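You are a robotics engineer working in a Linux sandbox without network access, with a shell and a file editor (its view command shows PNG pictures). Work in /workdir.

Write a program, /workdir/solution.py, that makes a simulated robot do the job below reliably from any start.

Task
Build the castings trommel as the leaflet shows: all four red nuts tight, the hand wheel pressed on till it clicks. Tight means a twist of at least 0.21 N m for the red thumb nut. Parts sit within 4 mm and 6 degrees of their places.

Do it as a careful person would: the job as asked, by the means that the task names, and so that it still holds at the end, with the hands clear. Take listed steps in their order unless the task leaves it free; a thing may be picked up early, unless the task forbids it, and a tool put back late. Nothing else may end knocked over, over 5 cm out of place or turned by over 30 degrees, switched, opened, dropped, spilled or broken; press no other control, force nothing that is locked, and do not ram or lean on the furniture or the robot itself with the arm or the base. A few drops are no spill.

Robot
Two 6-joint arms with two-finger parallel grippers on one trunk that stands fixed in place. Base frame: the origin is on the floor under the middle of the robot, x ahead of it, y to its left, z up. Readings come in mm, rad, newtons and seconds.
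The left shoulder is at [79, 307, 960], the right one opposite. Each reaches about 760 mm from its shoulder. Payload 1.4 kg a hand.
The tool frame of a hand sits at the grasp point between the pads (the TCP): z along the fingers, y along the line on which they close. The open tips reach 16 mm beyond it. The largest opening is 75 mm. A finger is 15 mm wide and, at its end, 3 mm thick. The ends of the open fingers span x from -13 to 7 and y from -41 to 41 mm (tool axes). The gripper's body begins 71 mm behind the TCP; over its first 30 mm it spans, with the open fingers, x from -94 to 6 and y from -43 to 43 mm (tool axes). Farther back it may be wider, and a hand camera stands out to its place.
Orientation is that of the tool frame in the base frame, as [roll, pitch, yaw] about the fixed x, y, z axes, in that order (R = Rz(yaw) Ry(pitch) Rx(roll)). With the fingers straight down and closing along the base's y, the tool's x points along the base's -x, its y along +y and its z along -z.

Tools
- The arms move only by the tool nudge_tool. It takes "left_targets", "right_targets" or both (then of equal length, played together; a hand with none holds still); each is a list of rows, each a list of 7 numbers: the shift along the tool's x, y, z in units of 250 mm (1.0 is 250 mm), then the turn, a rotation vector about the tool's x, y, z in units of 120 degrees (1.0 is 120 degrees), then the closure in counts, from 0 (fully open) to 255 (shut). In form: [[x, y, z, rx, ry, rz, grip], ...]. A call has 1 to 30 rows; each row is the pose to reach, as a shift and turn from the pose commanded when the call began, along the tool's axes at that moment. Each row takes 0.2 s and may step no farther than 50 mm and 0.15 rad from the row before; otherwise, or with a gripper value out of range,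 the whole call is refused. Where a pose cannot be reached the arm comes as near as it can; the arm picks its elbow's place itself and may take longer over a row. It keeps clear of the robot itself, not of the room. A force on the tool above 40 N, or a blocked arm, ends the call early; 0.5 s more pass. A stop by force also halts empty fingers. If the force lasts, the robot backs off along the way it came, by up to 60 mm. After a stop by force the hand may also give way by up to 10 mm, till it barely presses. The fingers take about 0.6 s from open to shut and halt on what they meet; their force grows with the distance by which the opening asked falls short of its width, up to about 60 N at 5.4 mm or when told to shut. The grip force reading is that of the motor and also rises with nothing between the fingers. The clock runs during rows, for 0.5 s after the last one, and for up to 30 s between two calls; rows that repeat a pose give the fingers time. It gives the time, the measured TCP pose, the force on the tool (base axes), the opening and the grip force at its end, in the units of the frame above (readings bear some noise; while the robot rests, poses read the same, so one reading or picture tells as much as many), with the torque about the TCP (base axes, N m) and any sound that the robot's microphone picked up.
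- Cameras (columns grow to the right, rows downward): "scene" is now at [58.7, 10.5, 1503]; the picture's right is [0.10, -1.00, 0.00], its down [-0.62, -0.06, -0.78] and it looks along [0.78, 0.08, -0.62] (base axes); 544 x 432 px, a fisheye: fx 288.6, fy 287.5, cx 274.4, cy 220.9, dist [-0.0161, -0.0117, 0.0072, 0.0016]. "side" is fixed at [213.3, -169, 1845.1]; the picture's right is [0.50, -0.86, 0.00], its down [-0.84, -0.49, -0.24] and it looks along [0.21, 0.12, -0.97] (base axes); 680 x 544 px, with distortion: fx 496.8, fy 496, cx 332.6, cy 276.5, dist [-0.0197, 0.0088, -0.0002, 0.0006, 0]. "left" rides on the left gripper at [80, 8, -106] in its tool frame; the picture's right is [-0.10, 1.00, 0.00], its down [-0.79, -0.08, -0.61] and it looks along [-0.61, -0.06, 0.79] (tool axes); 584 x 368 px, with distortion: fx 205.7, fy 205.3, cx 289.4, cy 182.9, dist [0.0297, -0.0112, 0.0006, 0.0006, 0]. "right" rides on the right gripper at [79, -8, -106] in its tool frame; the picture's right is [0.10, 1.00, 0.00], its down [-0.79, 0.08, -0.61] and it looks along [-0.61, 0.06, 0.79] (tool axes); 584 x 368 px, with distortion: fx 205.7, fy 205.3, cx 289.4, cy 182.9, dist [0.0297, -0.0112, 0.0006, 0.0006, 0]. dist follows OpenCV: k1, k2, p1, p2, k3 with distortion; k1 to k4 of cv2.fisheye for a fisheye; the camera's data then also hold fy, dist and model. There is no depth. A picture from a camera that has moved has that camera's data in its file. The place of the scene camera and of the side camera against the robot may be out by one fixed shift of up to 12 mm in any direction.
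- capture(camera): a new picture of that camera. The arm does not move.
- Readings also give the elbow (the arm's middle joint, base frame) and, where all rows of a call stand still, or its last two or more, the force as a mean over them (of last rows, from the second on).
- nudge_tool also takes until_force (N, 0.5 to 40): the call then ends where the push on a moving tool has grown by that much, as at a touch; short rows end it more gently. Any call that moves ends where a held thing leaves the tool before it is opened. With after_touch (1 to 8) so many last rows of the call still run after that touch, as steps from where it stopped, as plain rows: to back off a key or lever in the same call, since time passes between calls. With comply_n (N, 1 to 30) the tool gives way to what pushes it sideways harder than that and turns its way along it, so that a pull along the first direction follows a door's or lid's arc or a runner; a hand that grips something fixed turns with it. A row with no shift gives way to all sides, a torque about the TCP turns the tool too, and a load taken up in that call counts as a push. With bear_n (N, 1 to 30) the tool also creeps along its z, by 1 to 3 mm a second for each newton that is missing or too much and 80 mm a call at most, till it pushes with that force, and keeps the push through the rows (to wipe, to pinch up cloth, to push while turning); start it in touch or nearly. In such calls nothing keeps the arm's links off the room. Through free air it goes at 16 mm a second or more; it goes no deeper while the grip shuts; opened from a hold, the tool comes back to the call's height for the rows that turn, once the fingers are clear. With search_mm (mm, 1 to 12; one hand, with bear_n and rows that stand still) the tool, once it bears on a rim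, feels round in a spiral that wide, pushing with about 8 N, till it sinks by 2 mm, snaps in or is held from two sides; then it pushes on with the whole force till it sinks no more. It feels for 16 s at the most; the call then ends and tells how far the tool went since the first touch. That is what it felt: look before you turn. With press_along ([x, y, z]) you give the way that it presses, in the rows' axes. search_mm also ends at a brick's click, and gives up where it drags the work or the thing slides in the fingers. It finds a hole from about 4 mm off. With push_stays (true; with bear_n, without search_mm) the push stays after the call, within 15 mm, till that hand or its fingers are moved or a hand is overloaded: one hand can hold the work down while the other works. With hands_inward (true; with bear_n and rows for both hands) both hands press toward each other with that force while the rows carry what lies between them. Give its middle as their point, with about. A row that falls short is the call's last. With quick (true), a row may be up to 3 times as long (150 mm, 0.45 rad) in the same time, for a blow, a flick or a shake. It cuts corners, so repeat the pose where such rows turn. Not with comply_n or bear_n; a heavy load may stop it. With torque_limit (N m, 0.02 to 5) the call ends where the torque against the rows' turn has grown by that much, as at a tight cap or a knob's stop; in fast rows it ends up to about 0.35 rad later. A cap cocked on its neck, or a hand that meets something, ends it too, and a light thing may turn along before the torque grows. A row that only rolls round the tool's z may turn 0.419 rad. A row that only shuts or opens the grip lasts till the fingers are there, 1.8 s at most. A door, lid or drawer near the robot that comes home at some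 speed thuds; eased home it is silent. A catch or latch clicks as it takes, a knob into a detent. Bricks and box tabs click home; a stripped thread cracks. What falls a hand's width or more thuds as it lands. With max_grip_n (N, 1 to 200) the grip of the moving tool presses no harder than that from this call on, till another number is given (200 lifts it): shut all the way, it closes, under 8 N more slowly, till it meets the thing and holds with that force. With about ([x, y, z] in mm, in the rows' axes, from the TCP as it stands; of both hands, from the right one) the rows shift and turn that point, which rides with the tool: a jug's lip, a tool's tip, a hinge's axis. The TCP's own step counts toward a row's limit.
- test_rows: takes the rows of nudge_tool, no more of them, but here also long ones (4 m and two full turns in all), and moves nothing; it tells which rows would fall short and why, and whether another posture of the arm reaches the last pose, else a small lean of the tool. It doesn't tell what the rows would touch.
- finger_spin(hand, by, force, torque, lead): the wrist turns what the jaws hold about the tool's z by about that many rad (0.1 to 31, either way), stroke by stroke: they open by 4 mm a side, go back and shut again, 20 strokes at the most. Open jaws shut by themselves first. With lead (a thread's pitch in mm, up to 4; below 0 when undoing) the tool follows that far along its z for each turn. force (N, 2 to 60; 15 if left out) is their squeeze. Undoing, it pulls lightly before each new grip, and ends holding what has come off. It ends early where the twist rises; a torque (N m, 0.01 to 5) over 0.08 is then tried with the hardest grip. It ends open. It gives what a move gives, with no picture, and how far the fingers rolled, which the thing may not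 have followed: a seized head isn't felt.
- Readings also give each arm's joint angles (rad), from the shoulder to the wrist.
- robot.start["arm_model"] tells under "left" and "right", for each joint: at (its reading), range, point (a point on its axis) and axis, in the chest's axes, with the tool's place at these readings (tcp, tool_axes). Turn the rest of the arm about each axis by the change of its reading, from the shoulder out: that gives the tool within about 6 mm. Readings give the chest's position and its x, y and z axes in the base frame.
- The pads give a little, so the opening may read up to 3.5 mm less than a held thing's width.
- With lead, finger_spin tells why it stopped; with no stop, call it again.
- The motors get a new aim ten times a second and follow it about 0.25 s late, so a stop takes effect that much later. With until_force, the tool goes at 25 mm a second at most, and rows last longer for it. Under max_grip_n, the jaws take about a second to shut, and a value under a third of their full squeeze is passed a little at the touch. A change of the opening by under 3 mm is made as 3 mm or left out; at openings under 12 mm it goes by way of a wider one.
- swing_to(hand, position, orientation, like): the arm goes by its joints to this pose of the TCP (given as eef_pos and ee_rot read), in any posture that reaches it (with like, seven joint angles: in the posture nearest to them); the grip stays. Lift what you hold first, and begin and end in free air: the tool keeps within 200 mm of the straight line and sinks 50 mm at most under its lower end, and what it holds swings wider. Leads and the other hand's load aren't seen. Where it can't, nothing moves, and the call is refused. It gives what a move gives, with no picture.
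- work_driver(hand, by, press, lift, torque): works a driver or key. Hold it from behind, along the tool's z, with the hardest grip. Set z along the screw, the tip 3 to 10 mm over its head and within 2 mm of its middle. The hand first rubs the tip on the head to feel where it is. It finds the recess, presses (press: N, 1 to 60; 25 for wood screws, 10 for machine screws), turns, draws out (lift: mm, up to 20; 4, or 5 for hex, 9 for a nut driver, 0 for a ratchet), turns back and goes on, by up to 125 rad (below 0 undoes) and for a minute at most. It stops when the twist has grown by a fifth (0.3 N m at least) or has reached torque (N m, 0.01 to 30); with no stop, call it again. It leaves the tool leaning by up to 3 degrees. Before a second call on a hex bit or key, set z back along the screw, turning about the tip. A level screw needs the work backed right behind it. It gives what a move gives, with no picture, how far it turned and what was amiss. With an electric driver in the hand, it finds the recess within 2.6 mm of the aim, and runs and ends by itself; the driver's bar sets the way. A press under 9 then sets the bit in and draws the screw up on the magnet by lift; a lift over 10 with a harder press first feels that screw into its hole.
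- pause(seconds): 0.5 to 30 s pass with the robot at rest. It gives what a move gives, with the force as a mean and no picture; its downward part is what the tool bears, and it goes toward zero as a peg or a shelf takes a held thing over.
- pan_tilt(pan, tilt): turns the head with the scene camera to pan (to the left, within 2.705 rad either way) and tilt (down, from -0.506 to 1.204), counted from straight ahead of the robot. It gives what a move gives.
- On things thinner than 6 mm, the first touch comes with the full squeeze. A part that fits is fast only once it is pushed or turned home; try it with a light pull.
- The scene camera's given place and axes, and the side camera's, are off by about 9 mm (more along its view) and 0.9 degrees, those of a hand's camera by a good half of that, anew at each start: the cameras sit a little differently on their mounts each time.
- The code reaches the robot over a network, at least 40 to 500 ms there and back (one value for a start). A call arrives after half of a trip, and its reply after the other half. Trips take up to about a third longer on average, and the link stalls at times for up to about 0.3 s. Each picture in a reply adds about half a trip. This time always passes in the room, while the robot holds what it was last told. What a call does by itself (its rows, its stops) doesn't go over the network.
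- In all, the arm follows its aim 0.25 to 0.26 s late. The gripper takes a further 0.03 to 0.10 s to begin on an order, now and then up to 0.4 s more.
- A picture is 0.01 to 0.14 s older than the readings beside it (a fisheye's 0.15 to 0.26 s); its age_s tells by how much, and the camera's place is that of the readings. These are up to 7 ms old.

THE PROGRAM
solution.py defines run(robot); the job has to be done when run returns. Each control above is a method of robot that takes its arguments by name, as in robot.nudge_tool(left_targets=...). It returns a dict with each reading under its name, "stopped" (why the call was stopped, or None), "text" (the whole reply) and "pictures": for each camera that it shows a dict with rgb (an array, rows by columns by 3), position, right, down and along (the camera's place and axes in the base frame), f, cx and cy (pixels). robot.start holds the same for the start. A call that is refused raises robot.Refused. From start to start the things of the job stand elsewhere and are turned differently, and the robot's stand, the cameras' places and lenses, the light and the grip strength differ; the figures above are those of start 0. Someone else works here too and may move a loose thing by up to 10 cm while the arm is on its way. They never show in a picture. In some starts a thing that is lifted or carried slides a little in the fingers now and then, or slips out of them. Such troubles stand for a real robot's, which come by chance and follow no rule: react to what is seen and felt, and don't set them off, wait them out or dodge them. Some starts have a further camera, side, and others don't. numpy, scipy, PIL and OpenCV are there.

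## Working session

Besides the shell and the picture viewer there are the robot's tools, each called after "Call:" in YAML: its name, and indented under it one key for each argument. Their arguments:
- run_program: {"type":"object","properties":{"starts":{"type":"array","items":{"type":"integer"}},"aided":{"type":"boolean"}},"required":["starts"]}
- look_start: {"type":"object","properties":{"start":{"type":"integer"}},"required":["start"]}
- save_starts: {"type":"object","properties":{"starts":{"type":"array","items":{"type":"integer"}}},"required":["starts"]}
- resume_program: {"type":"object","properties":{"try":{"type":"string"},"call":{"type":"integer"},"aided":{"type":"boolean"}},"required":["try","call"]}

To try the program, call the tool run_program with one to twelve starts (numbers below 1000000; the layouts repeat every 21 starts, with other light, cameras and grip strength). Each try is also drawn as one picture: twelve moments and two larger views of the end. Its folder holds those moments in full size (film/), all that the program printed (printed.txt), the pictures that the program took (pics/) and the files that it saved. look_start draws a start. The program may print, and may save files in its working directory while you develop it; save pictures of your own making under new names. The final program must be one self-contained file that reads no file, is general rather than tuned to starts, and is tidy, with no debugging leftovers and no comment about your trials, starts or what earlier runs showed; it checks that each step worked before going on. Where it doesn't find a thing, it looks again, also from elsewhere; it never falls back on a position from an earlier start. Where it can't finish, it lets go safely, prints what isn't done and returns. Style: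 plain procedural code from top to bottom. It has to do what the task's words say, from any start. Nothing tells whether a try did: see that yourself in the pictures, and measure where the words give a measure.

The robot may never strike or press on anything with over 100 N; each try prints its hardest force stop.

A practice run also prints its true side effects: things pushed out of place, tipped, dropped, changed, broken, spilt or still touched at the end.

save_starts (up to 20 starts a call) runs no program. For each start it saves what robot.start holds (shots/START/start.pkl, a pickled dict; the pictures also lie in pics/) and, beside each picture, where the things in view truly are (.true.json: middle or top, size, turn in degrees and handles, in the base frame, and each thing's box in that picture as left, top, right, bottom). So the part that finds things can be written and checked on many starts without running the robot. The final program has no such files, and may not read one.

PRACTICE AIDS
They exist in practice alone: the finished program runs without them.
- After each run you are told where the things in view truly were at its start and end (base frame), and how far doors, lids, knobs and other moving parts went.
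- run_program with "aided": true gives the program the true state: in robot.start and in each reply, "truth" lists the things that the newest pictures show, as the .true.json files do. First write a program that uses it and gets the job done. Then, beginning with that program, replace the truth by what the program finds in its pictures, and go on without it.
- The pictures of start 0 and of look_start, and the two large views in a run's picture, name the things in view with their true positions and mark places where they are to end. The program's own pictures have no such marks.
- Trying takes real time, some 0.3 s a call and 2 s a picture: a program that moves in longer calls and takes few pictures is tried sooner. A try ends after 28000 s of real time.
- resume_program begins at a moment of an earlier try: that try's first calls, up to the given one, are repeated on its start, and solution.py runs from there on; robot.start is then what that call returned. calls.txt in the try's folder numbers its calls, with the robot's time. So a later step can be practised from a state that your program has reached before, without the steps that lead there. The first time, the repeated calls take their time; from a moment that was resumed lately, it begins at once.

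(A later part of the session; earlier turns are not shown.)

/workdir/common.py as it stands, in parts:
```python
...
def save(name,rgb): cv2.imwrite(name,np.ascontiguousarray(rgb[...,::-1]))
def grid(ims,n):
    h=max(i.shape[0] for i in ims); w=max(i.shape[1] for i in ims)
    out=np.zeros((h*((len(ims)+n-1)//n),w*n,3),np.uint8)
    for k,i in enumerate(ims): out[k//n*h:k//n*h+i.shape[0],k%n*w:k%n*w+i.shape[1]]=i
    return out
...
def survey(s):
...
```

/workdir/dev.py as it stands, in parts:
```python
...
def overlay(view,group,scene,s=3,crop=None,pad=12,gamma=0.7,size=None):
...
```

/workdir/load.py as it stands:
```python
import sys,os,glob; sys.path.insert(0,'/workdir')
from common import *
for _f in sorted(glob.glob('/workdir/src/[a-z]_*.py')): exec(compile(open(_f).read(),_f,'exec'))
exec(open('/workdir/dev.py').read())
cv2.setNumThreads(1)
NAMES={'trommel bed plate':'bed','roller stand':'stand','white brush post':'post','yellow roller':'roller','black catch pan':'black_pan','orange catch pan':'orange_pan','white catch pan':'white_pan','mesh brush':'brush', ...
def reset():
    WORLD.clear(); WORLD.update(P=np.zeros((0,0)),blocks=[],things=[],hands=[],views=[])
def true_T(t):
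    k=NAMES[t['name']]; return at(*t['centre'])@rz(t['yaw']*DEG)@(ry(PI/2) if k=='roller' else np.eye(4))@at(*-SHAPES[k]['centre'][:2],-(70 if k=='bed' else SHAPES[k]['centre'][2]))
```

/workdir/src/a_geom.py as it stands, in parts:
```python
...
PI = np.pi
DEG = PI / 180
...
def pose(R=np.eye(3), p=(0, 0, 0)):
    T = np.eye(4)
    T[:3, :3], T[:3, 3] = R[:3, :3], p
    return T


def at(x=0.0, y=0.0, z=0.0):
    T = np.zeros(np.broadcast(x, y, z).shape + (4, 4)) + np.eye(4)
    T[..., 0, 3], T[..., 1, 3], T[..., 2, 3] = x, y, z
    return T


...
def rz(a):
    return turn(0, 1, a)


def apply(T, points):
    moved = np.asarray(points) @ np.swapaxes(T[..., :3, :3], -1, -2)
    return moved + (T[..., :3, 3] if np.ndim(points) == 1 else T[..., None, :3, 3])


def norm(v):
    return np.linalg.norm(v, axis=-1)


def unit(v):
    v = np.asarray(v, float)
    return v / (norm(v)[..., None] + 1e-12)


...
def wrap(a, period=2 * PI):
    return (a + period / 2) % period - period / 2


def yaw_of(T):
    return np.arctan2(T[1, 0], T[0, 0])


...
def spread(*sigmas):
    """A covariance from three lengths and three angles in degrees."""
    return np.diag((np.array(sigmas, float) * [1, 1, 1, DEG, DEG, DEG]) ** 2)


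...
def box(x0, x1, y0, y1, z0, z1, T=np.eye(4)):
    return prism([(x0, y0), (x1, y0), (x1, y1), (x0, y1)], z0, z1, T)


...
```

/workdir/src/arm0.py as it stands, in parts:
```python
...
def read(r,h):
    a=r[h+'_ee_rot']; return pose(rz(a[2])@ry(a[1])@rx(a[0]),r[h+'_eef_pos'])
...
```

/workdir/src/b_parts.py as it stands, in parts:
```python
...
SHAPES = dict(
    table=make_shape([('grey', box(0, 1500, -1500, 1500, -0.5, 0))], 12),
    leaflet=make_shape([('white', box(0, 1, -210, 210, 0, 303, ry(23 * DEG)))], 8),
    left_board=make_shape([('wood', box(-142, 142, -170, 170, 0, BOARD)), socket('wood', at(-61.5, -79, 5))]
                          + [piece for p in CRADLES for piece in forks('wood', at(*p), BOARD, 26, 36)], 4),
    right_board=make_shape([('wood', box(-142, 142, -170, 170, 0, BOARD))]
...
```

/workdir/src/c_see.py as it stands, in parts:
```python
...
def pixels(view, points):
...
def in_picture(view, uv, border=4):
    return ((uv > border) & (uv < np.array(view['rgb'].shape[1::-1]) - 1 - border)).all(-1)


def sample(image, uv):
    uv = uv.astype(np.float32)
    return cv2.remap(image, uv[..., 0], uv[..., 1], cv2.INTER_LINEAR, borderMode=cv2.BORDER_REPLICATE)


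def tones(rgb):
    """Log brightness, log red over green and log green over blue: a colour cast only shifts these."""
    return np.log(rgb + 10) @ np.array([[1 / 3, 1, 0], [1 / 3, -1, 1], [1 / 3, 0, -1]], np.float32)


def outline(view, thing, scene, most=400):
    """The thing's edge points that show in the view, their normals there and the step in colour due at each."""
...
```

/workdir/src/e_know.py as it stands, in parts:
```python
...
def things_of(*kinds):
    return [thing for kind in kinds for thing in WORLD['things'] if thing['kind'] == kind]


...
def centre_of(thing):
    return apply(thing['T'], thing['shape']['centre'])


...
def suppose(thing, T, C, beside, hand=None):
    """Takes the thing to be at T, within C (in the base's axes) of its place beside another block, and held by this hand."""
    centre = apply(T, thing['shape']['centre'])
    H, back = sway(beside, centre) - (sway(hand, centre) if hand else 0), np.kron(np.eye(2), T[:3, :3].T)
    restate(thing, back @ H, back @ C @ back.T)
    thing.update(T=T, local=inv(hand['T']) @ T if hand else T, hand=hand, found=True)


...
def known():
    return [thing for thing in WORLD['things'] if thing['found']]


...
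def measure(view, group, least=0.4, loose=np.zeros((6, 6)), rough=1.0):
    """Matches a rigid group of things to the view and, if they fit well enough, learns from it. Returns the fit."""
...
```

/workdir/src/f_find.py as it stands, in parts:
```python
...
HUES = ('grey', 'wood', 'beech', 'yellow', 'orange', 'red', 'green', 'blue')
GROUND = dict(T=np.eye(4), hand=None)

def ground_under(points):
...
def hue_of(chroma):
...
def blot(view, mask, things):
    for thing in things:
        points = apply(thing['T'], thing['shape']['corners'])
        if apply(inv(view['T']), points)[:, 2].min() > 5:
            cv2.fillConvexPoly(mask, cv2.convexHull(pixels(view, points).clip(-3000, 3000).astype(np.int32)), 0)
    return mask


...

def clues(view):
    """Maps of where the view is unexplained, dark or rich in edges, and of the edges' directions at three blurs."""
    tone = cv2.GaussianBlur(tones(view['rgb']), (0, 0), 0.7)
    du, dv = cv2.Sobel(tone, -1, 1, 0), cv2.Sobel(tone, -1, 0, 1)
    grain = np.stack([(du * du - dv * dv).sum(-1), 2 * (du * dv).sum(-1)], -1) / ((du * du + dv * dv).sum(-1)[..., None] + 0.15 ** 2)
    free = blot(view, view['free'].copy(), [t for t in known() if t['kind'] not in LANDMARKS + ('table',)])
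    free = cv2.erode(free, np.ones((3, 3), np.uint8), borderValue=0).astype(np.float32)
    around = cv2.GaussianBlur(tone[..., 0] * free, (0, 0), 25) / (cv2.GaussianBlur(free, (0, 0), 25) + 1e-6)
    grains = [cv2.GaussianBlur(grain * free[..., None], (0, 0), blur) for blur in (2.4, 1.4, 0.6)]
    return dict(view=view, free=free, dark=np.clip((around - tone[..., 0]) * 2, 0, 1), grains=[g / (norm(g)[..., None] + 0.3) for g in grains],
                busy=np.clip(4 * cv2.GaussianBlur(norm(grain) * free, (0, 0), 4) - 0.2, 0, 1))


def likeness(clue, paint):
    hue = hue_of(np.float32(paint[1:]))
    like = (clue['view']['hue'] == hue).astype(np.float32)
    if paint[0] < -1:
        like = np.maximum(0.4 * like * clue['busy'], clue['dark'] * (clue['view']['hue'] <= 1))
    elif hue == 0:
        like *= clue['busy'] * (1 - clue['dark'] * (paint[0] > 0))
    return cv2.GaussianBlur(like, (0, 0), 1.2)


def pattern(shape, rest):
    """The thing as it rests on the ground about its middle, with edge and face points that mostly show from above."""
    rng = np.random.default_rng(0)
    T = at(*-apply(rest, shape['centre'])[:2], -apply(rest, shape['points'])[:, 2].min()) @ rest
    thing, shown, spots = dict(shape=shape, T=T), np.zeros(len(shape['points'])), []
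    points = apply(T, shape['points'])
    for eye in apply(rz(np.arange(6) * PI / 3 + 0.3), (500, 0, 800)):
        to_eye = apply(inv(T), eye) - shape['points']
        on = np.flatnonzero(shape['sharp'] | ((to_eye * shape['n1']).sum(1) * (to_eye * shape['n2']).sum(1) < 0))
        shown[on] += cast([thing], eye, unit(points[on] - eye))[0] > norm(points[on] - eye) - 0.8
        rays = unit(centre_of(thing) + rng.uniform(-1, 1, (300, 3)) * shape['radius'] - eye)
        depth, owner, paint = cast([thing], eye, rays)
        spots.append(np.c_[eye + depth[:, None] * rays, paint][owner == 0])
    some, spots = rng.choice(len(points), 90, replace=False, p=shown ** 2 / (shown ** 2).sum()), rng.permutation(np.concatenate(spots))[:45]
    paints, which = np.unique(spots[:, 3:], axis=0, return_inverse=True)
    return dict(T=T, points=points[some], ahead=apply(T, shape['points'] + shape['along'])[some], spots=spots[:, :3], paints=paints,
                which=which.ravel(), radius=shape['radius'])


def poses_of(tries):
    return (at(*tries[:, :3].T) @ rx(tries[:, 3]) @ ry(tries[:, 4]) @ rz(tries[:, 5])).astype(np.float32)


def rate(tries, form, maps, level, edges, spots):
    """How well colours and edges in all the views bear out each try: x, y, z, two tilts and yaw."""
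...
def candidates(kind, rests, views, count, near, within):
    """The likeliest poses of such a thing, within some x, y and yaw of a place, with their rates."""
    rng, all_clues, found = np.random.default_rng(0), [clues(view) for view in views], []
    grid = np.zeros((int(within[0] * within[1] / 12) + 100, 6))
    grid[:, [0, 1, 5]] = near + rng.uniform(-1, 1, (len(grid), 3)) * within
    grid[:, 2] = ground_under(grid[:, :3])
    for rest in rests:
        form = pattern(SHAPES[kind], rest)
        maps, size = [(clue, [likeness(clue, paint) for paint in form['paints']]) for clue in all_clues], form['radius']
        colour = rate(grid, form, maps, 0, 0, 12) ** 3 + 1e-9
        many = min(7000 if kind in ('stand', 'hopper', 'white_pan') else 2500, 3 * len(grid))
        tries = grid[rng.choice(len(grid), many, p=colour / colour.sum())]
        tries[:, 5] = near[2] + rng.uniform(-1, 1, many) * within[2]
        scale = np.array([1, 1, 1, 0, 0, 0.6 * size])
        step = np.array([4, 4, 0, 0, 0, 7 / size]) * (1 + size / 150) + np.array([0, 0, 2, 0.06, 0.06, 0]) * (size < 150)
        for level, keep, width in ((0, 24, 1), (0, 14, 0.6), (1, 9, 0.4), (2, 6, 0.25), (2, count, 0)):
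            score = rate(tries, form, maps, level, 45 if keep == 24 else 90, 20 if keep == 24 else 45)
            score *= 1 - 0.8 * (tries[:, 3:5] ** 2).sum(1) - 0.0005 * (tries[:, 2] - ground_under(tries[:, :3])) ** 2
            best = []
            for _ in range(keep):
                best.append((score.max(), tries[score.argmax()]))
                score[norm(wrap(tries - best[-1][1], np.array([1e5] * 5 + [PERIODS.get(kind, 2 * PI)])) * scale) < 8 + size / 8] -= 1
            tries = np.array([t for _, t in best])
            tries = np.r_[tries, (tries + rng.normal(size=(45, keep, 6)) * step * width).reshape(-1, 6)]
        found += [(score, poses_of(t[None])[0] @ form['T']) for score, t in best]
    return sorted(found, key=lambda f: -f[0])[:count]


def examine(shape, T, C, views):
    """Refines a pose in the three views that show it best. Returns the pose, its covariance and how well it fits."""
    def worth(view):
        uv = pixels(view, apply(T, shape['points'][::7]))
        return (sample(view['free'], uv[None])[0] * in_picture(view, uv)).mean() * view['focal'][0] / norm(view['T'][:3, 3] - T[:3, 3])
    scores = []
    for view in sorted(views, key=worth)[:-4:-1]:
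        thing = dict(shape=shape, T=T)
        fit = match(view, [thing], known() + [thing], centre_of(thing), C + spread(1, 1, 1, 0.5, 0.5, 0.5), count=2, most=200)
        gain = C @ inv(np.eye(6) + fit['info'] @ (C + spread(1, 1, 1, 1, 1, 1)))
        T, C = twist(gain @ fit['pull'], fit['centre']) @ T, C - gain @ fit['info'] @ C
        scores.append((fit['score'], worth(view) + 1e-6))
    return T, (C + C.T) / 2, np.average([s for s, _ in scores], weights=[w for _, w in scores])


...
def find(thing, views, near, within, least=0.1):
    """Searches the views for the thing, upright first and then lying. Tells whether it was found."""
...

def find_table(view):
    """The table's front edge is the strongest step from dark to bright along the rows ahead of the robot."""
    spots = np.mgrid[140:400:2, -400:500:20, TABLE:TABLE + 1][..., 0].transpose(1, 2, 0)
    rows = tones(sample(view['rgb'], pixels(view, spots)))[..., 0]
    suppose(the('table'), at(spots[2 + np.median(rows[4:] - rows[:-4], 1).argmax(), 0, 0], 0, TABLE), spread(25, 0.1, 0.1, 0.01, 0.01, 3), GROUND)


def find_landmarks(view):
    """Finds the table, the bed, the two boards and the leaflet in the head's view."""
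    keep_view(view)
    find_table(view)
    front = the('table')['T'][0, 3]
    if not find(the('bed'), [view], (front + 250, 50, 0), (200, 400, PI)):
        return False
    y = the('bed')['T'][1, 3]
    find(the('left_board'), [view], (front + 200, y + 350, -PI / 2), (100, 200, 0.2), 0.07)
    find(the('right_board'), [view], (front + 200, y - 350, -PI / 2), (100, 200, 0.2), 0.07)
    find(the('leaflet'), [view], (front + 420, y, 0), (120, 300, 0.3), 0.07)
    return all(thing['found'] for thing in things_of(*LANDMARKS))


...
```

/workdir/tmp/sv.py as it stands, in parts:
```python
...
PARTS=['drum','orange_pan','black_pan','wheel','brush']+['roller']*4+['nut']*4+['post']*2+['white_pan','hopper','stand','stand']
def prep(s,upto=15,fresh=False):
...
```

View /workdir/tmp/a.png

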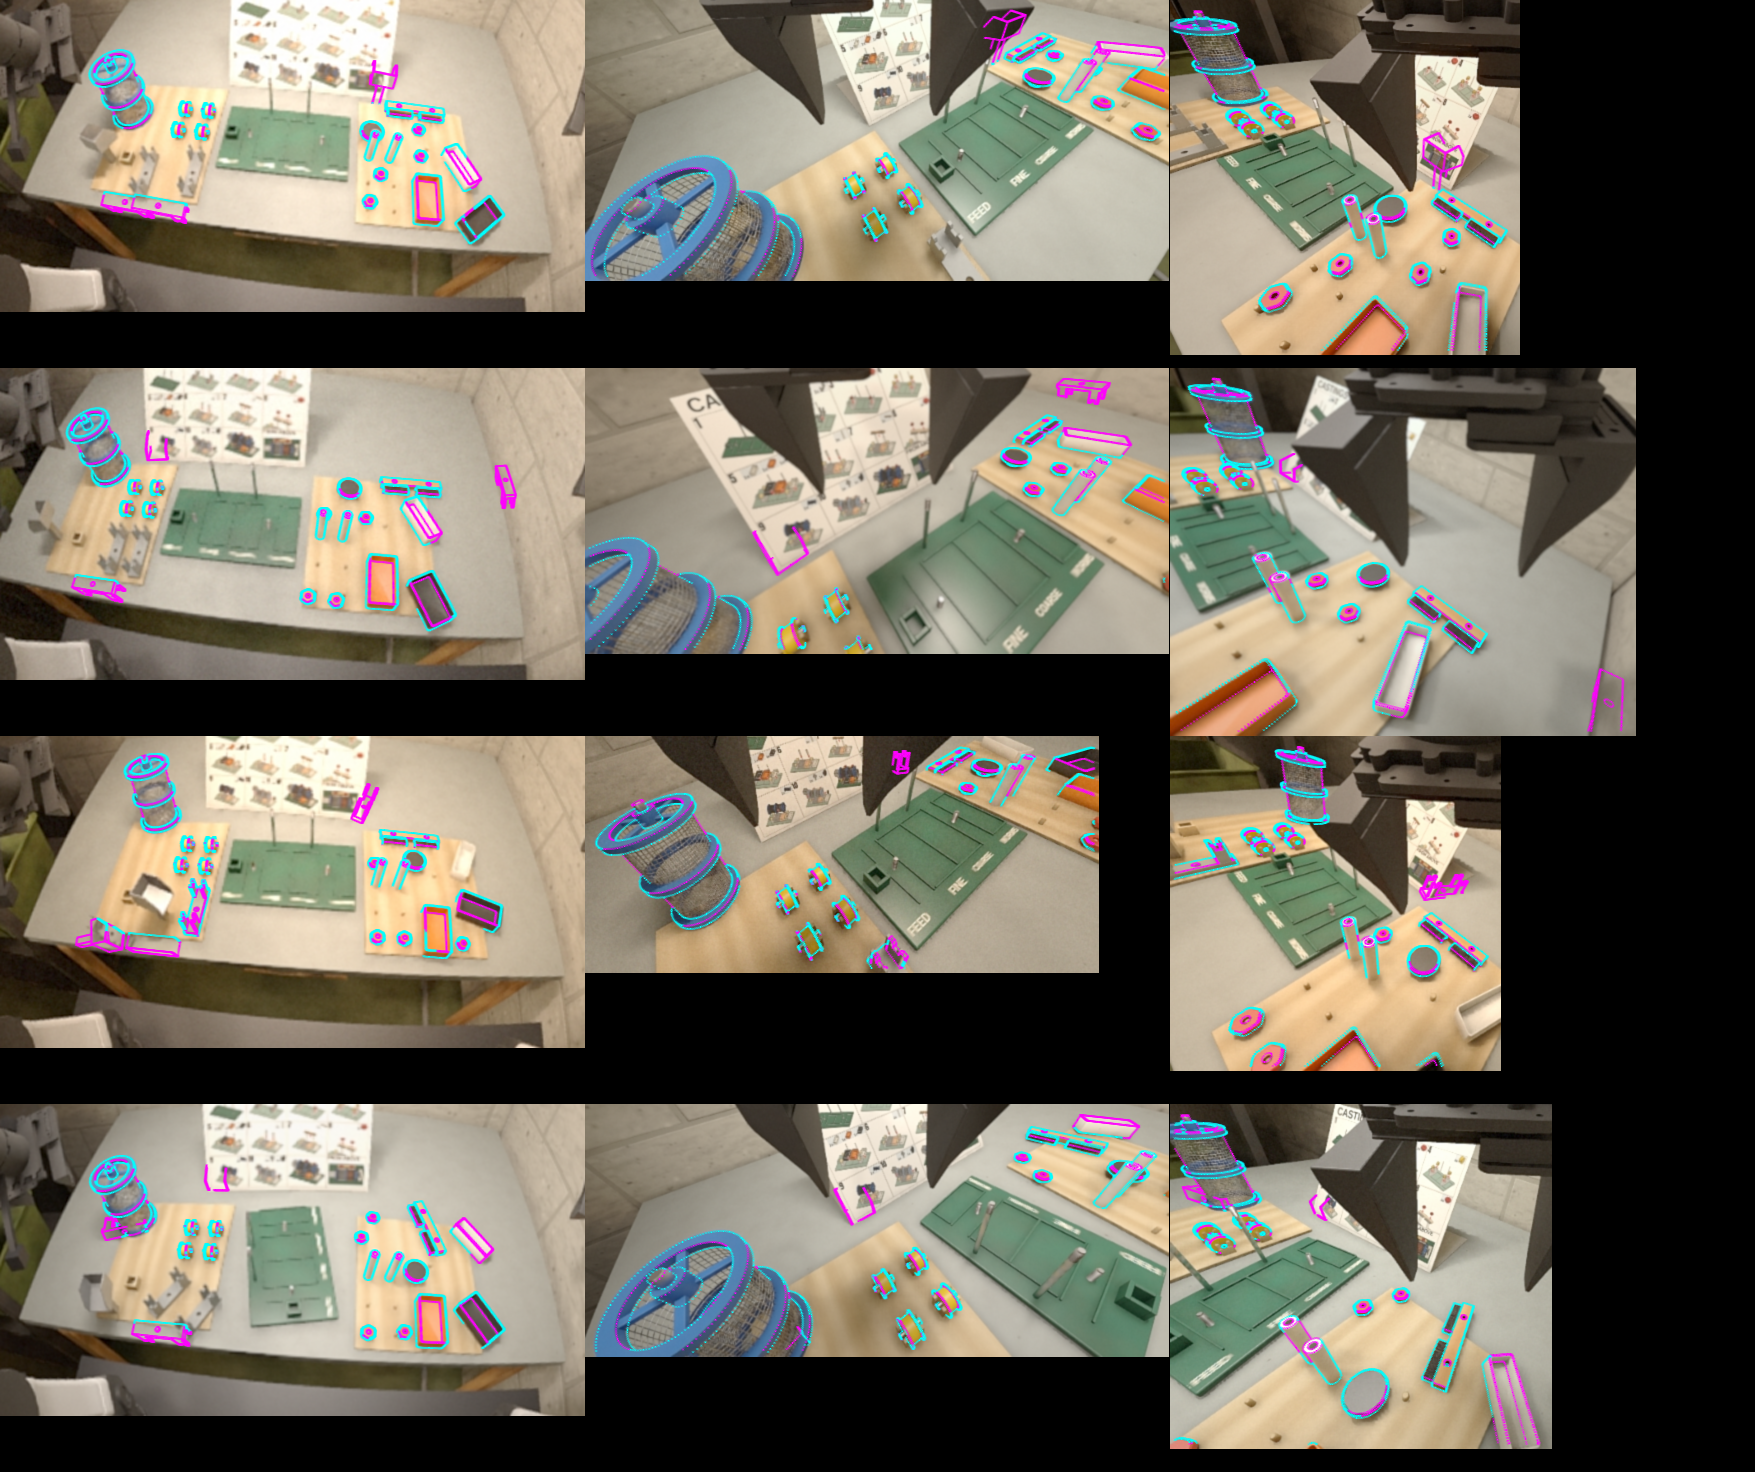

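```bash
cd /workdir && python3 - <<'EOF'
s=open('src/f_find.py').read()
s=s.replace('''    free = blot(view, view['free'].copy(), [t for t in known() if t['kind'] not in LANDMARKS + ('table',)])
    free = cv2.erode(free, np.ones((3, 3), np.uint8), borderValue=0).astype(np.float32)
''','''    lines = np.zeros_like(grain)
    for thing in things_of('table', *LANDMARKS):
        if thing['found']:
            edge = outline(view, thing, [thing], 3000)
            for uv, (a, b) in zip(edge['uv'], edge['normal']):
                ends = np.rint([uv + (4 * b, -4 * a), uv - (4 * b, -4 * a)]).astype(int).tolist()
                cv2.line(lines, *ends, (a * a - b * b, 2 * a * b), 5)
    grain *= 1 - 0.85 * np.clip((unit(grain) * lines).sum(-1, keepdims=True), 0, 1) ** 2
    free = cv2.erode(blot(view, view['free'].copy(), [t for t in known() if t['kind'] == 'leaflet']), np.ones((9, 9), np.uint8))
    free = blot(view, free, [t for t in known() if t['kind'] not in LANDMARKS + ('table',)])
    free = cv2.erode(free, np.ones((3, 3), np.uint8), borderValue=0).astype(np.float32)
''')
s=s.replace('''    y = the('bed')['T'][1, 3]
''','''    y = the('bed')['T'][1, 3]
''')
s=s.replace('''    find_table(view)
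    front''','''    find_table(view)
    measure(view, things_of('table'), 0.05, rough=8)
    front''')
open('src/f_find.py','w').write(s)
s=open('src/b_parts.py').read()
s=s.replace("box(0, 1500, -1500, 1500, -0.5, 0))], 12)","box(0, 3000, -1500, 1500, -0.5, 0))], 8)")
open('src/b_parts.py','w').write(s)
EOF
cat > tmp/t5.py <<'EOF'
exec(open('/workdir/tmp/sv.py').read())
for s in map(int,sys.argv[1:]):
    tr=prep(s); t1=time.time(); out=[]
    the('table')['shape']=SHAPES['table']
    x0=the('table')['T'][0,3]; suppose(the('table'),the('table')['T'],spread(25,.1,.1,.01,.01,1.5),GROUND); f=measure(WORLD['views'][0],things_of('table'),0.05,rough=8)
    front=the('table')['T'][0,3]
    b=[t for t in tr if 'bed' in t['name']][0]; off=np.r_[the('bed')['T'][:2,3]-b['centre'][:2],0]
    for t in WORLD['things'][20:]:
        B=the('right_board' if 'pan' in t['kind'] else 'left_board')['T']
        find(t,WORLD['views'],(front+250,B[1,3],0),(250,300,PI))
        cs=[np.array(x['centre'])+off for x in tr if NAMES.get(x['name'])==t['kind']]
        P=apply(t['T'],t['shape']['corners']); c=(P.min(0)+P.max(0))/2
        e=min([min(norm(c-x),norm(centre_of(t)-x)) for x in cs]) if cs else -1
        out.append('%s %s e%.0f'%(t['kind'][:6],','.join('%.0f'%(100*x) for x in sorted([r[0] for r in t['results']])[::-1][:2]),e))
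    print(s,'%.1fs'%(time.time()-t1),'%.0f %.0f %.1f %.2f'%(x0,front,yaw_of(the('table')['T'])/DEG,f['score']),' | '.join(out),flush=True)
    vs=WORLD['views']; parts=[t for t in known() if t['kind'] in PARTS[15:]]
    save('tmp/f%d.png'%s,grid([overlay(vs[0],parts+things_of('table'),known(),s=1.3,crop=(50,90,500,330))]+[overlay(vs[k],parts+things_of('table'),known(),s=1,crop=(0,0,584,280)) for k in (2,3)],3))
EOF
cat > tmp/par.sh <<'EOF'
export OMP_NUM_THREADS=1 OPENBLAS_NUM_THREADS=1; (python3 $1 0 1 2 3 4 5 6 7 8 9 10 > tmp/o1.txt 2>&1 &  python3 $1 11 12 13 14 15 16 17 18 19 20 > tmp/o2.txt 2>&1; wait); cat tmp/o1.txt tmp/o2.txt
EOF
bash tmp/par.sh tmp/t5.py
```

```text
0 15.2s 306 304 0.0 0.48 white_ 33,31 e4 | hopper 31,30 e4 | stand 25,24 e1 | stand 25,12 e1
1 13.1s 308 313 0.1 0.46 white_ 38,26 e1 | hopper 33,30 e4 | stand 26,18 e2 | stand 12,10 e261
2 17.9s 294 295 -0.7 0.44 white_ 34,24 e5 | hopper 22,12 e5 | stand 14,13 e203 | stand 26,11 e4
3 16.7s 244 199 -0.4 0.30 white_ 32,25 e7 | hopper 14,14 e351 | stand 22,13 e1 | stand 25,16 e1
4 20.1s 302 306 0.7 0.47 white_ 37,28 e3 | hopper 24,22 e5 | stand 26,25 e3 | stand 24,18 e15
5 15.0s 250 255 -0.5 0.47 white_ 49,35 e5 | hopper 36,31 e3 | stand 28,27 e2 | stand 23,20 e4
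6 20.0s 296 299 -0.0 0.50 white_ 33,32 e2 | hopper 33,31 e2 | stand 26,24 e1 | stand 24,14 e5
7 17.8s 288 292 0.3 0.48 white_ 32,25 e2 | hopper 21,20 e4 | stand 23,21 e2 | stand 22,11 e0
8 13.5s 300 305 -0.2 0.49 white_ 30,29 e8 | hopper 32,30 e3 | stand 27,16 e2 | stand 13,13 e346
9 11.8s 256 262 0.7 0.46 white_ 35,26 e7 | hopper 33,17 e6 | stand 15,11 e252 | stand 26,10 e4
10 19.0s 286 291 -0.2 0.47 white_ 29,29 e17 | hopper 11,11 e139 | stand 26,16 e3 | stand 17,15 e109
11 14.1s 190 194 0.3 0.48 white_ 42,38 e2 | hopper 40,34 e3 | stand 26,13 e1 | stand 26,11 e2
12 14.7s 212 213 0.3 0.43 white_ 38,29 e6 | hopper 33,31 e2 | stand 22,11 e11 | stand 11,9 e399
13 12.4s 252 256 0.6 0.45 white_ 34,34 e8 | hopper 36,33 e4 | stand 27,21 e3 | stand 21,11 e4
14 15.0s 292 293 -0.1 0.50 white_ 40,35 e3 | hopper 34,33 e2 | stand 28,12 e1 | stand 24,13 e2
15 14.9s 294 294 -0.6 0.48 white_ 40,36 e5 | hopper 30,30 e7 | stand 26,13 e3 | stand 13,11 e388
16 20.5s 254 257 -0.6 0.49 white_ 40,29 e4 | hopper 16,14 e11 | stand 12,11 e167 | stand 9,9 e858
17 16.8s 200 199 -0.2 0.41 white_ 32,21 e2 | hopper 12,12 e244 | stand 28,14 e1 | stand 23,12 e1
18 18.8s 310 314 -0.9 0.45 white_ 43,29 e9 | hopper 24,23 e6 | stand 22,12 e7 | stand 12,9 e201
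19 17.8s 200 200 0.2 0.42 white_ 38,31 e4 | hopper 28,27 e5 | stand 23,12 e1 | stand 9,7 e857
20 13.5s 300 310 -0.0 0.42 white_ 39,33 e2 | hopper 37,32 e4 | stand 12,11 e187 | stand 11,10 e349
```

```bash
cd /workdir && cat > tmp/t6.py <<'EOF'
exec(open('/workdir/tmp/sv.py').read())
ims=[]
for s in (20,16,1,17):
    tr=prep(s)
    the('table')['shape']=SHAPES['table']
    suppose(the('table'),the('table')['T'],spread(8,.1,.1,.01,.01,1),GROUND); f=measure(WORLD['views'][0],things_of('table'),0.05,rough=8)
    for k in (0,2,3):
        v=WORLD['views'][k]; c=clues(v); lk=likeness(c,PAINTS['grey'])*c['free']
        g=norm(c['grains'][1])
        im=np.hstack([v['rgb'],np.dstack([lk*255,g*255,(v['hue']==0)*100])]).astype(np.uint8)
        if k==0: im=cv2.resize(np.hstack([im[150:330,60:280],im[150:330,544+60:544+280]]),None,fx=1.3,fy=1.3)
        else: im=cv2.resize(im[:230],None,fx=.55,fy=.55)
        ims.append(im)
rows=[np.hstack([grid([a],1)[:234],grid([b,c],1)[:234]]) for a,b,c in zip(ims[::3],ims[1::3],ims[2::3])]
save('tmp/a.png',cv2.resize(grid(rows,1),None,fx=1.4,fy=1.4))
EOF
python3 tmp/t6.py
```

```text
(no output)
```

View /workdir/tmp/a.png

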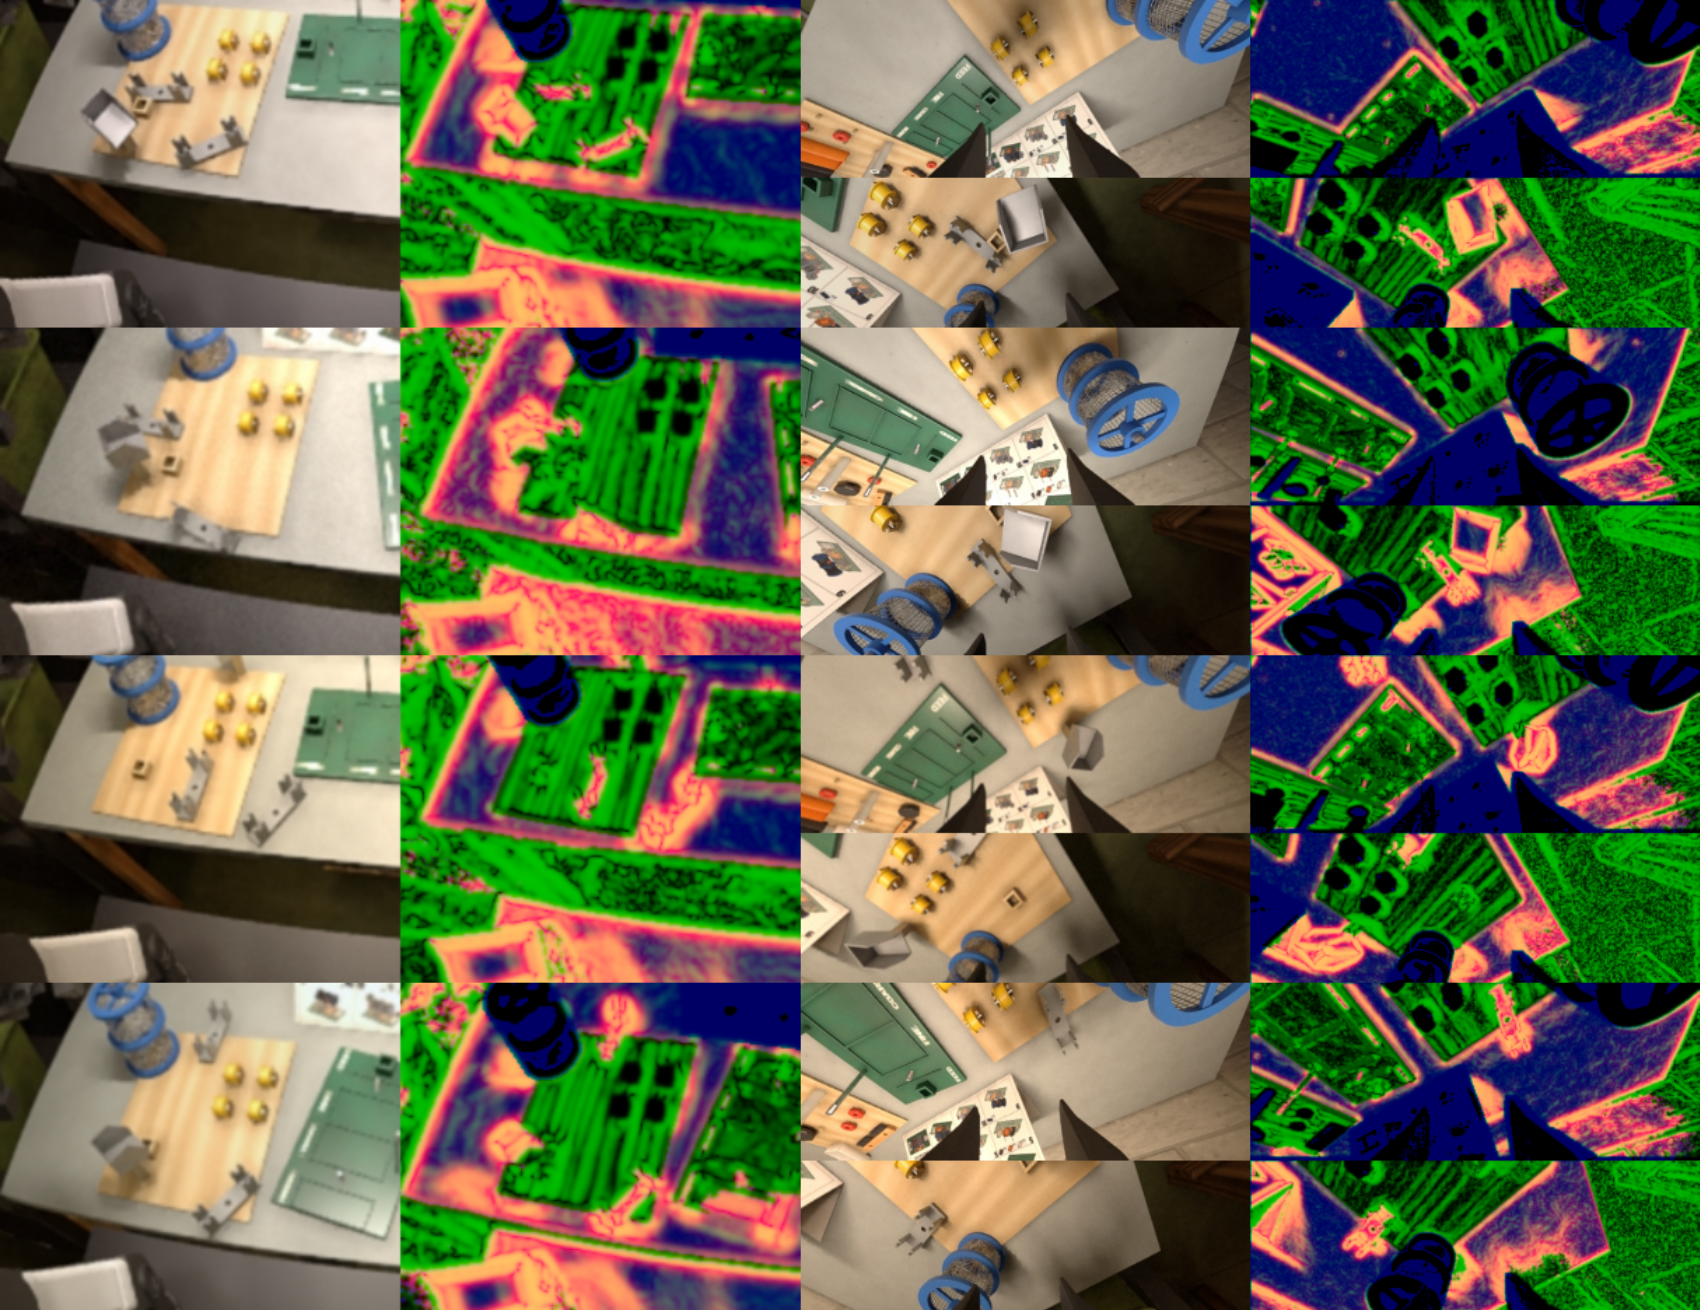

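```bash
cd /workdir && python3 - <<'EOF'
s=open('src/f_find.py').read()
a=s.index('def clues'); b=s.index('def pattern')
s=s[:a]+'''def clues(view):
    """Maps of where the view is unexplained, dark or rich in edges, and of the edges' directions at three blurs."""
    tone = cv2.GaussianBlur(tones(view['rgb']), (0, 0), 0.7)
    du, dv = cv2.Sobel(tone, -1, 1, 0), cv2.Sobel(tone, -1, 0, 1)
    grain = np.stack([(du * du - dv * dv).sum(-1), 2 * (du * dv).sum(-1)], -1) / ((du * du + dv * dv).sum(-1)[..., None] + TUNE['edge'] ** 2)
    lines = np.zeros_like(grain)
    for thing in things_of('table', *LANDMARKS):
        if thing['found']:
            edge = outline(view, thing, [thing], 3000)
            for uv, (a, b) in zip(edge['uv'], edge['normal']):
                ends = np.rint([uv + (4 * b, -4 * a), uv - (4 * b, -4 * a)]).astype(int).tolist()
                cv2.line(lines, *ends, (a * a - b * b, 2 * a * b), 6)
    grain *= 1 - TUNE['mute'] * np.clip((unit(grain) * lines).sum(-1, keepdims=True), 0, 1) ** 2
    free = cv2.erode(blot(view, view['free'].copy(), [t for t in known() if t['kind'] == 'leaflet']), np.ones((9, 9), np.uint8))
    free = blot(view, free, [t for t in known() if t['kind'] not in LANDMARKS + ('table',)])
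    free = cv2.erode(free, np.ones((3, 3), np.uint8), borderValue=0).astype(np.float32)
    around = cv2.GaussianBlur(tone[..., 0] * free, (0, 0), 25) / (cv2.GaussianBlur(free, (0, 0), 25) + 1e-6)
    grains = [cv2.GaussianBlur(grain * free[..., None], (0, 0), blur) for blur in (TUNE['blur'], 1.2, 0.6)]
    return dict(view=view, free=free, dark=np.clip((around - tone[..., 0]) * 2, 0, 1), grains=[g / (norm(g)[..., None] + TUNE['soft']) * (0.7+TUNE['soft']) for g in grains],
                busy=np.clip(TUNE['busy'] * cv2.GaussianBlur(norm(grain) ** 2 * free, (0, 0), 2.5 if view['fisheye'] else 4), 0, 1))


def likeness(clue, paint):
    hue, hues = hue_of(np.float32(paint[1:])), clue['view']['hue']
    like = (hues == hue).astype(np.float32)
    if paint[0] < -1:
        like = np.maximum(0.4 * like * clue['busy'], clue['dark'] * (hues <= 1))
    elif hue == 0:
        like = (like + np.float32(TUNE['wood']) * (hues == 1)) * clue['busy'] * (1 - clue['dark'] * (paint[0] > 0))
    return cv2.GaussianBlur(like, (0, 0), 1.2)


'''+s[b:]
s=s.replace("GROUND = dict","TUNE = dict(edge=0.35, mute=0.9, blur=2.0, soft=0.5, busy=8, wood=0.6, many=2500, keep=24)\nGROUND = dict")
a=s.index("        colour = rate(grid"); b=s.index("        scale = np.array")
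s=s[:a]+'''        tries, many = grid, min(TUNE['many'], 3 * len(grid))
        for count_now, spots, jitter in ((3 * many, 12, 1.5), (many, 24, 4 / size)):
            colour = rate(tries, form, maps, 0, 0, spots) ** 4 + 1e-12
            tries = tries[rng.choice(len(tries), count_now, p=colour / colour.sum())]
            tries[:, [0, 1, 5]] += rng.normal(size=(count_now, 3)) * [4, 4, jitter * within[2] / PI]
'''+s[b:]
s=s.replace("((0, 24, 1),","((0, TUNE['keep'], 1),").replace("keep == 24","width == 1")
open('src/f_find.py','w').write(s)
EOF
cat > tmp/t7.py <<'EOF'
exec(open('/workdir/tmp/sv.py').read())
base=dict(TUNE)
sets=eval(open('tmp/sets.txt').read())
R={i:[] for i in range(len(sets))}
for s in map(int,sys.argv[1:]):
    tr=prep(s)
    the('table')['shape']=SHAPES['table']
    suppose(the('table'),the('table')['T'],spread(6,.1,.1,.01,.01,1),GROUND); f=measure(WORLD['views'][0],things_of('table'),0.05,rough=8)
    front=the('table')['T'][0,3]
    b=[t for t in tr if 'bed' in t['name']][0]; off=np.r_[the('bed')['T'][:2,3]-b['centre'][:2],0]
    B=the('left_board')['T']
    for i,st in enumerate(sets):
      TUNE.update(base); TUNE.update(st)
      for kind in ('hopper','stand'):
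        t0=time.time()
        F=candidates(kind,[np.eye(4)],WORLD['views'][:6],6,(front+250,B[1,3],0),(250,300,PI))
        xs=[x for x in tr if NAMES.get(x['name'])==kind and x.get('tilt',0)<30]
        def ok(T,x): return norm(apply(T,SHAPES[kind]['centre'])-x['centre']-off)<10 and abs(wrap(yaw_of(T)-x['yaw']*DEG,PERIODS.get(kind,2*PI)))<.25
        wrong=max([sc for sc,T in F if not any(norm(apply(T,SHAPES[kind]['centre'])-x['centre']-off)<35 for x in xs)]+[F[-1][0]])
        for x in xs:
            g=max([sc for sc,T in F if ok(T,x)]+[0]); R[i].append((s,kind,g,wrong,time.time()-t0))
for i,st in enumerate(sets):
    r=R[i]; print(st,'miss',[(a[0],a[1][0]) for a in r if a[2]==0],'lower',[(a[0],a[1][0]) for a in r if 0<a[2]<a[3]],'ratio %.2f'%np.median([a[2]/a[3] for a in r]),'t %.2f'%np.mean([a[4] for a in r]))
EOF
echo "[{},dict(edge=.25),dict(edge=.5),dict(blur=1.5),dict(soft=1),dict(busy=16),dict(wood=1),dict(many=6000),dict(keep=50)]" > tmp/sets.txt; bash tmp/par.sh tmp/t7.py
```

```text
{} miss [(3, 'h'), (4, 's'), (6, 's'), (9, 'h')] lower [] ratio 1.35 t 1.01
{'edge': 0.25} miss [(4, 's'), (5, 's'), (8, 's'), (10, 's')] lower [] ratio 1.31 t 1.01
{'edge': 0.5} miss [(3, 'h'), (4, 's')] lower [] ratio 1.54 t 1.00
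{'blur': 1.5} miss [(1, 's'), (3, 'h'), (4, 's'), (6, 's')] lower [] ratio 1.40 t 1.00
{'soft': 1} miss [(3, 'h'), (4, 's'), (6, 's'), (9, 'h')] lower [] ratio 1.37 t 1.00
{'busy': 16} miss [(3, 'h'), (4, 's'), (8, 's')] lower [] ratio 1.36 t 1.01
{'wood': 1} miss [(1, 's'), (3, 'h'), (4, 's'), (5, 's')] lower [] ratio 1.40 t 1.02
{'many': 6000} miss [(1, 's'), (1, 's'), (3, 'h'), (4, 's')] lower [] ratio 1.34 t 1.17
{'keep': 50} miss [(3, 'h'), (4, 's')] lower [] ratio 1.40 t 1.07
{} miss [(15, 's'), (18, 's')] lower [(12, 's')] ratio 1.49 t 1.01
{'edge': 0.25} miss [(16, 's')] lower [(12, 's')] ratio 1.37 t 1.00
{'edge': 0.5} miss [] lower [] ratio 1.52 t 1.01
{'blur': 1.5} miss [(16, 's'), (18, 's')] lower [] ratio 1.49 t 1.00
{'soft': 1} miss [(12, 's'), (16, 's')] lower [] ratio 1.51 t 1.01
{'busy': 16} miss [(15, 's'), (16, 'h'), (16, 's')] lower [] ratio 1.38 t 1.01
{'wood': 1} miss [(13, 's'), (15, 's'), (16, 's')] lower [] ratio 1.49 t 1.02
{'many': 6000} miss [(12, 's')] lower [] ratio 1.49 t 1.17
{'keep': 50} miss [(16, 's')] lower [] ratio 1.53 t 1.08
```

```bash
cd /workdir && sed -i 's/TUNE = dict(.*/TUNE = dict(edge=0.5, mute=0.9, blur=1.8, soft=0.6, busy=12, wood=0.7, many=5000, keep=50)/' src/f_find.py && echo "[{},dict(edge=.7),dict(edge=.7,busy=25),dict(edge=1.,busy=50,soft=.3),dict(busy=25),dict(busy=6),dict(soft=.3),dict(wood=1),dict(mute=1),dict(keep=100)]" > tmp/sets.txt; bash tmp/par.sh tmp/t7.py; python3 -c "
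from common import *
for s in (3,4): print([t for t in survey(s)[1] if 'stand' in t['name'] or 'hopper' in t['name']])"
```

```text
{} miss [(3, 'h'), (4, 's'), (6, 's')] lower [] ratio 1.44 t 1.26
{'edge': 0.7} miss [(3, 'h'), (4, 's')] lower [] ratio 1.47 t 1.24
{'edge': 0.7, 'busy': 25} miss [(3, 'h'), (4, 's')] lower [] ratio 1.43 t 1.24
{'edge': 1.0, 'busy': 50, 'soft': 0.3} miss [(4, 's')] lower [(3, 'h')] ratio 1.44 t 1.25
{'busy': 25} miss [(4, 's'), (5, 's'), (6, 's'), (8, 's')] lower [] ratio 1.46 t 1.26
{'busy': 6} miss [(3, 'h'), (4, 's')] lower [] ratio 1.49 t 1.24
{'soft': 0.3} miss [(4, 's'), (6, 's')] lower [] ratio 1.49 t 1.24
{'wood': 1} miss [(4, 's')] lower [] ratio 1.46 t 1.23
{'mute': 1} miss [(4, 's')] lower [] ratio 1.46 t 1.22
{'keep': 100} miss [(3, 'h'), (4, 's'), (5, 's')] lower [] ratio 1.45 t 1.38
{} miss [(12, 's')] lower [] ratio 1.55 t 1.21
{'edge': 0.7} miss [(12, 's')] lower [(16, 's')] ratio 1.54 t 1.22
{'edge': 0.7, 'busy': 25} miss [(12, 's'), (16, 's'), (18, 's')] lower [] ratio 1.53 t 1.21
{'edge': 1.0, 'busy': 50, 'soft': 0.3} miss [(12, 's'), (16, 's'), (18, 's')] lower [] ratio 1.49 t 1.21
{'busy': 25} miss [(16, 's')] lower [(13, 's')] ratio 1.49 t 1.24
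{'busy': 6} miss [] lower [] ratio 1.57 t 1.24
{'soft': 0.3} miss [(12, 's'), (16, 's')] lower [] ratio 1.50 t 1.24
{'wood': 1} miss [(12, 's'), (16, 's'), (18, 's')] lower [] ratio 1.44 t 1.25
{'mute': 1} miss [(16, 's')] lower [] ratio 1.50 t 1.23
{'keep': 100} miss [(12, 's'), (16, 's')] lower [] ratio 1.52 t 1.34
[{'name': 'roller stand', 'centre': [364.0, 369.0, 775.0], 'size': [30.0, 116.0, 53.0], 'yaw': -89.0, 'tilt': 0, 'foot_top_z': [749.0, 802.0]}, {'name': 'roller stand', 'centre': [363.0, 431.0, 775.0], 'size': [30.0, 116.0, 53.0], 'yaw': -89.0, 'tilt': 0, 'foot_top_z': [749.0, 802.0]}, {'name': 'feed hopper', 'centre': [382.0, 621.0, 814.0], 'size': [60.0, 56.0, 130.0], 'yaw': 96.0, 'tilt': 0, 'foot_top_z': [749.0, 879.0]}]
[{'name': 'roller stand', 'centre': [410.0, 267.0, 775.0], 'size': [30.0, 116.0, 53.0], 'yaw': -90.0, 'tilt': 0, 'foot_top_z': [749.0, 802.0]}, {'name': 'roller stand', 'centre': [327.0, 460.0, 773.0], 'size': [30.0, 116.0, 53.0], 'yaw': 161.0, 'tilt': 13, 'foot_top_z': [740.0, 806.0]}, {'name': 'feed hopper', 'centre': [388.0, 338.0, 814.0], 'size': [60.0, 56.0, 130.0], 'yaw': -103.0, 'tilt': 0, 'foot_top_z': [749.0, 879.0]}]
```

```bash
cd /workdir && python3 - <<'EOF'
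s=open('src/f_find.py').read()
a=s.index('def poses_of'); b=s.index('def examine')
s=s[:a]+'''def rested(tries, foot):
    """The poses of a thing with this foot at each x, y and yaw: level, or leaning on the edge of a board."""
    T = at(*tries[:, :2].T, TABLE) @ rz(tries[:, 2])
    T[:, 2, 3] = ground_under(T[:, :3, 3])
    for board in things_of('left_board', 'right_board'):
        if board['found'] and norm(foot).max() < 140:
            middle, points = apply(inv(board['T']), T[:, :3, 3]), apply(inv(board['T']) @ T, foot)
            axis = (np.abs(middle[:, :2]) - (142, 170)).argmax(1)
            out = np.eye(3)[axis] * np.sign(middle)
            far = (points * out[:, None]).sum(-1).max(1)
            leans = (T[:, 2, 3] == TABLE) & (np.abs(points[..., :2]) < (141, 169)).all(-1).any(1)
            slope = leans * BOARD / np.maximum(far - np.where(axis, 170, 142), 20)
            T[:, :3, :3] = Rotation.from_rotvec(np.cross(Z, out @ board['T'][:3, :3].T) * slope[:, None]).as_matrix() @ T[:, :3, :3]
            T[:, 2, 3] += slope * (far - (middle * out).sum(1))
    return T


def rate(poses, form, maps, level, edges, spots):
    """How well the colours and edges in all the views bear out each pose."""
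    sums = np.zeros((4, len(poses)))
    for clue, likes in maps:
        view = clue['view']
        size = view['focal'][0] / norm(poses[:, :3, 3] - view['T'][:3, 3])
        seen = np.flatnonzero(in_picture(view, pixels(view, poses[:, :3, 3]), -10) & (view['fisheye'] | (size > 0.33)))
        for k in np.array_split(seen, len(seen) // 1000 + 1)[:len(seen)]:
            uv, weight = pixels(view, apply(poses[k], form['spots'][:spots])), np.minimum(size[k], 1)
            free = sample(clue['free'], uv)
            like = sum(sample(image, uv) * (form['which'][:spots] == n) for n, image in enumerate(likes))
            sums[:2, k] += weight * [(like * free).mean(1), free.mean(1)]
            if edges:
                uv = pixels(view, apply(poses[k], form['points'][:edges]))
                a, b = np.moveaxis(pixels(view, apply(poses[k], form['ahead'][:edges])) - uv, -1, 0)
                grain, free = sample(clue['grains'][level], uv), sample(clue['free'], uv)
                agree = (grain[..., 0] * (b * b - a * a) - grain[..., 1] * 2 * a * b) / (a * a + b * b + 1e-3)
                sums[2:, k] += weight * [(agree * free).mean(1), free.mean(1)]
    return sums[0] / (sums[1] + 0.1) * (sums[2] / (sums[3] + 0.1) + 0.1)


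def candidates(kind, rest, all_clues, near, within, count=4):
    """The likeliest poses of such a thing, within some x, y and yaw of a place, with their rates."""
    form = pattern(SHAPES[kind], rest)
    maps, size = [(clue, [likeness(clue, paint) for paint in form['paints']]) for clue in all_clues], SHAPES[kind]['radius']
    tries = near + RANDOM.uniform(-1, 1, (int(within[0] * within[1] / 12) + 300, 3)) * within
    many = min(5000 if kind in ('stand', 'hopper', 'white_pan') else 2000, 3 * len(tries))
    for number, spots, jitter in ((3 * many, 12, 1.5), (many, 24, 4 / size)):
        colour = rate(rested(tries, form['foot'][:1]), form, maps, 0, 0, spots) ** 4 + 1e-12
        tries = tries[RANDOM.choice(len(tries), number, p=colour / colour.sum())]
        tries += RANDOM.normal(size=(number, 3)) * [4, 4, jitter * within[2] / PI]
    for level, keep, width in ((0, many // 100 + 10, 1), (0, 16, 0.6), (1, 9, 0.4), (2, 6, 0.2), (2, count, 0)):
        poses = rested(tries, form['foot'])
        score, best = rate(poses, form, maps, level, *((45, 20) if width == 1 else (90, 45))), []
        for _ in range(keep):
            best.append((score.max(), score.argmax()))
            apart = wrap(tries - tries[score.argmax()], np.array([1e5, 1e5, PERIODS.get(kind, 2 * PI)]))
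            score[norm(apart * [1, 1, 0.6 * size]) < 8 + size / 8] -= 1
        tries = tries[[k for _, k in best]]
        tries = np.r_[tries, (tries + RANDOM.normal(size=(35, keep, 3)) * [4, 4, 7 / size] * (1 + size / 150) * width).reshape(-1, 3)]
    return [(score, poses[k] @ form['T']) for score, k in best]


'''+s[b:]
s=s.replace('''    return dict(T=T, points=points[some]''','''    return dict(T=T, foot=rng.permutation(points[points[:, 2] < 1.5])[:30], points=points[some]''').replace(", radius=shape['radius'])",")")
s=s.replace("GROUND = dict","RANDOM = np.random.default_rng(0)\nGROUND = dict")
open('src/f_find.py','w').write(s)
s=open('tmp/t7.py').read()
s=s.replace("candidates(kind,[np.eye(4)],WORLD['views'][:6],6,(front+250,B[1,3],0),(250,300,PI))","candidates(kind,np.eye(4),[clues(v) for v in WORLD['views'][:6]],(front+250,B[1,3],0),(250,300,PI),6)")
open('tmp/t7.py','w').write(s)
EOF
sed -i 's/TUNE = dict(.*/TUNE = dict(edge=0.55, mute=0.95, blur=1.8, soft=0.6, busy=8, wood=0.8)/' src/f_find.py && echo "[{},{},{},dict(busy=5),dict(busy=5),dict(wood=1),dict(wood=1)]" > tmp/sets.txt; bash tmp/par.sh tmp/t7.py
```

```text
{} miss [(3, 'h'), (4, 's')] lower [] ratio 1.51 t 1.26
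{} miss [] lower [(3, 'h')] ratio 1.56 t 1.25
{} miss [] lower [(3, 'h'), (3, 's'), (4, 's')] ratio 1.50 t 1.26
{'busy': 5} miss [(3, 'h'), (4, 's')] lower [] ratio 1.51 t 1.26
{'busy': 5} miss [(4, 's')] lower [(3, 'h')] ratio 1.53 t 1.25
{'wood': 1} miss [(4, 's')] lower [] ratio 1.47 t 1.27
{'wood': 1} miss [(4, 's')] lower [] ratio 1.52 t 1.26
{} miss [] lower [] ratio 1.63 t 1.27
{} miss [] lower [] ratio 1.64 t 1.27
{} miss [] lower [] ratio 1.66 t 1.27
{'busy': 5} miss [(13, 's')] lower [] ratio 1.76 t 1.27
{'busy': 5} miss [] lower [] ratio 1.64 t 1.28
{'wood': 1} miss [] lower [] ratio 1.58 t 1.24
{'wood': 1} miss [] lower [] ratio 1.55 t 1.26
```

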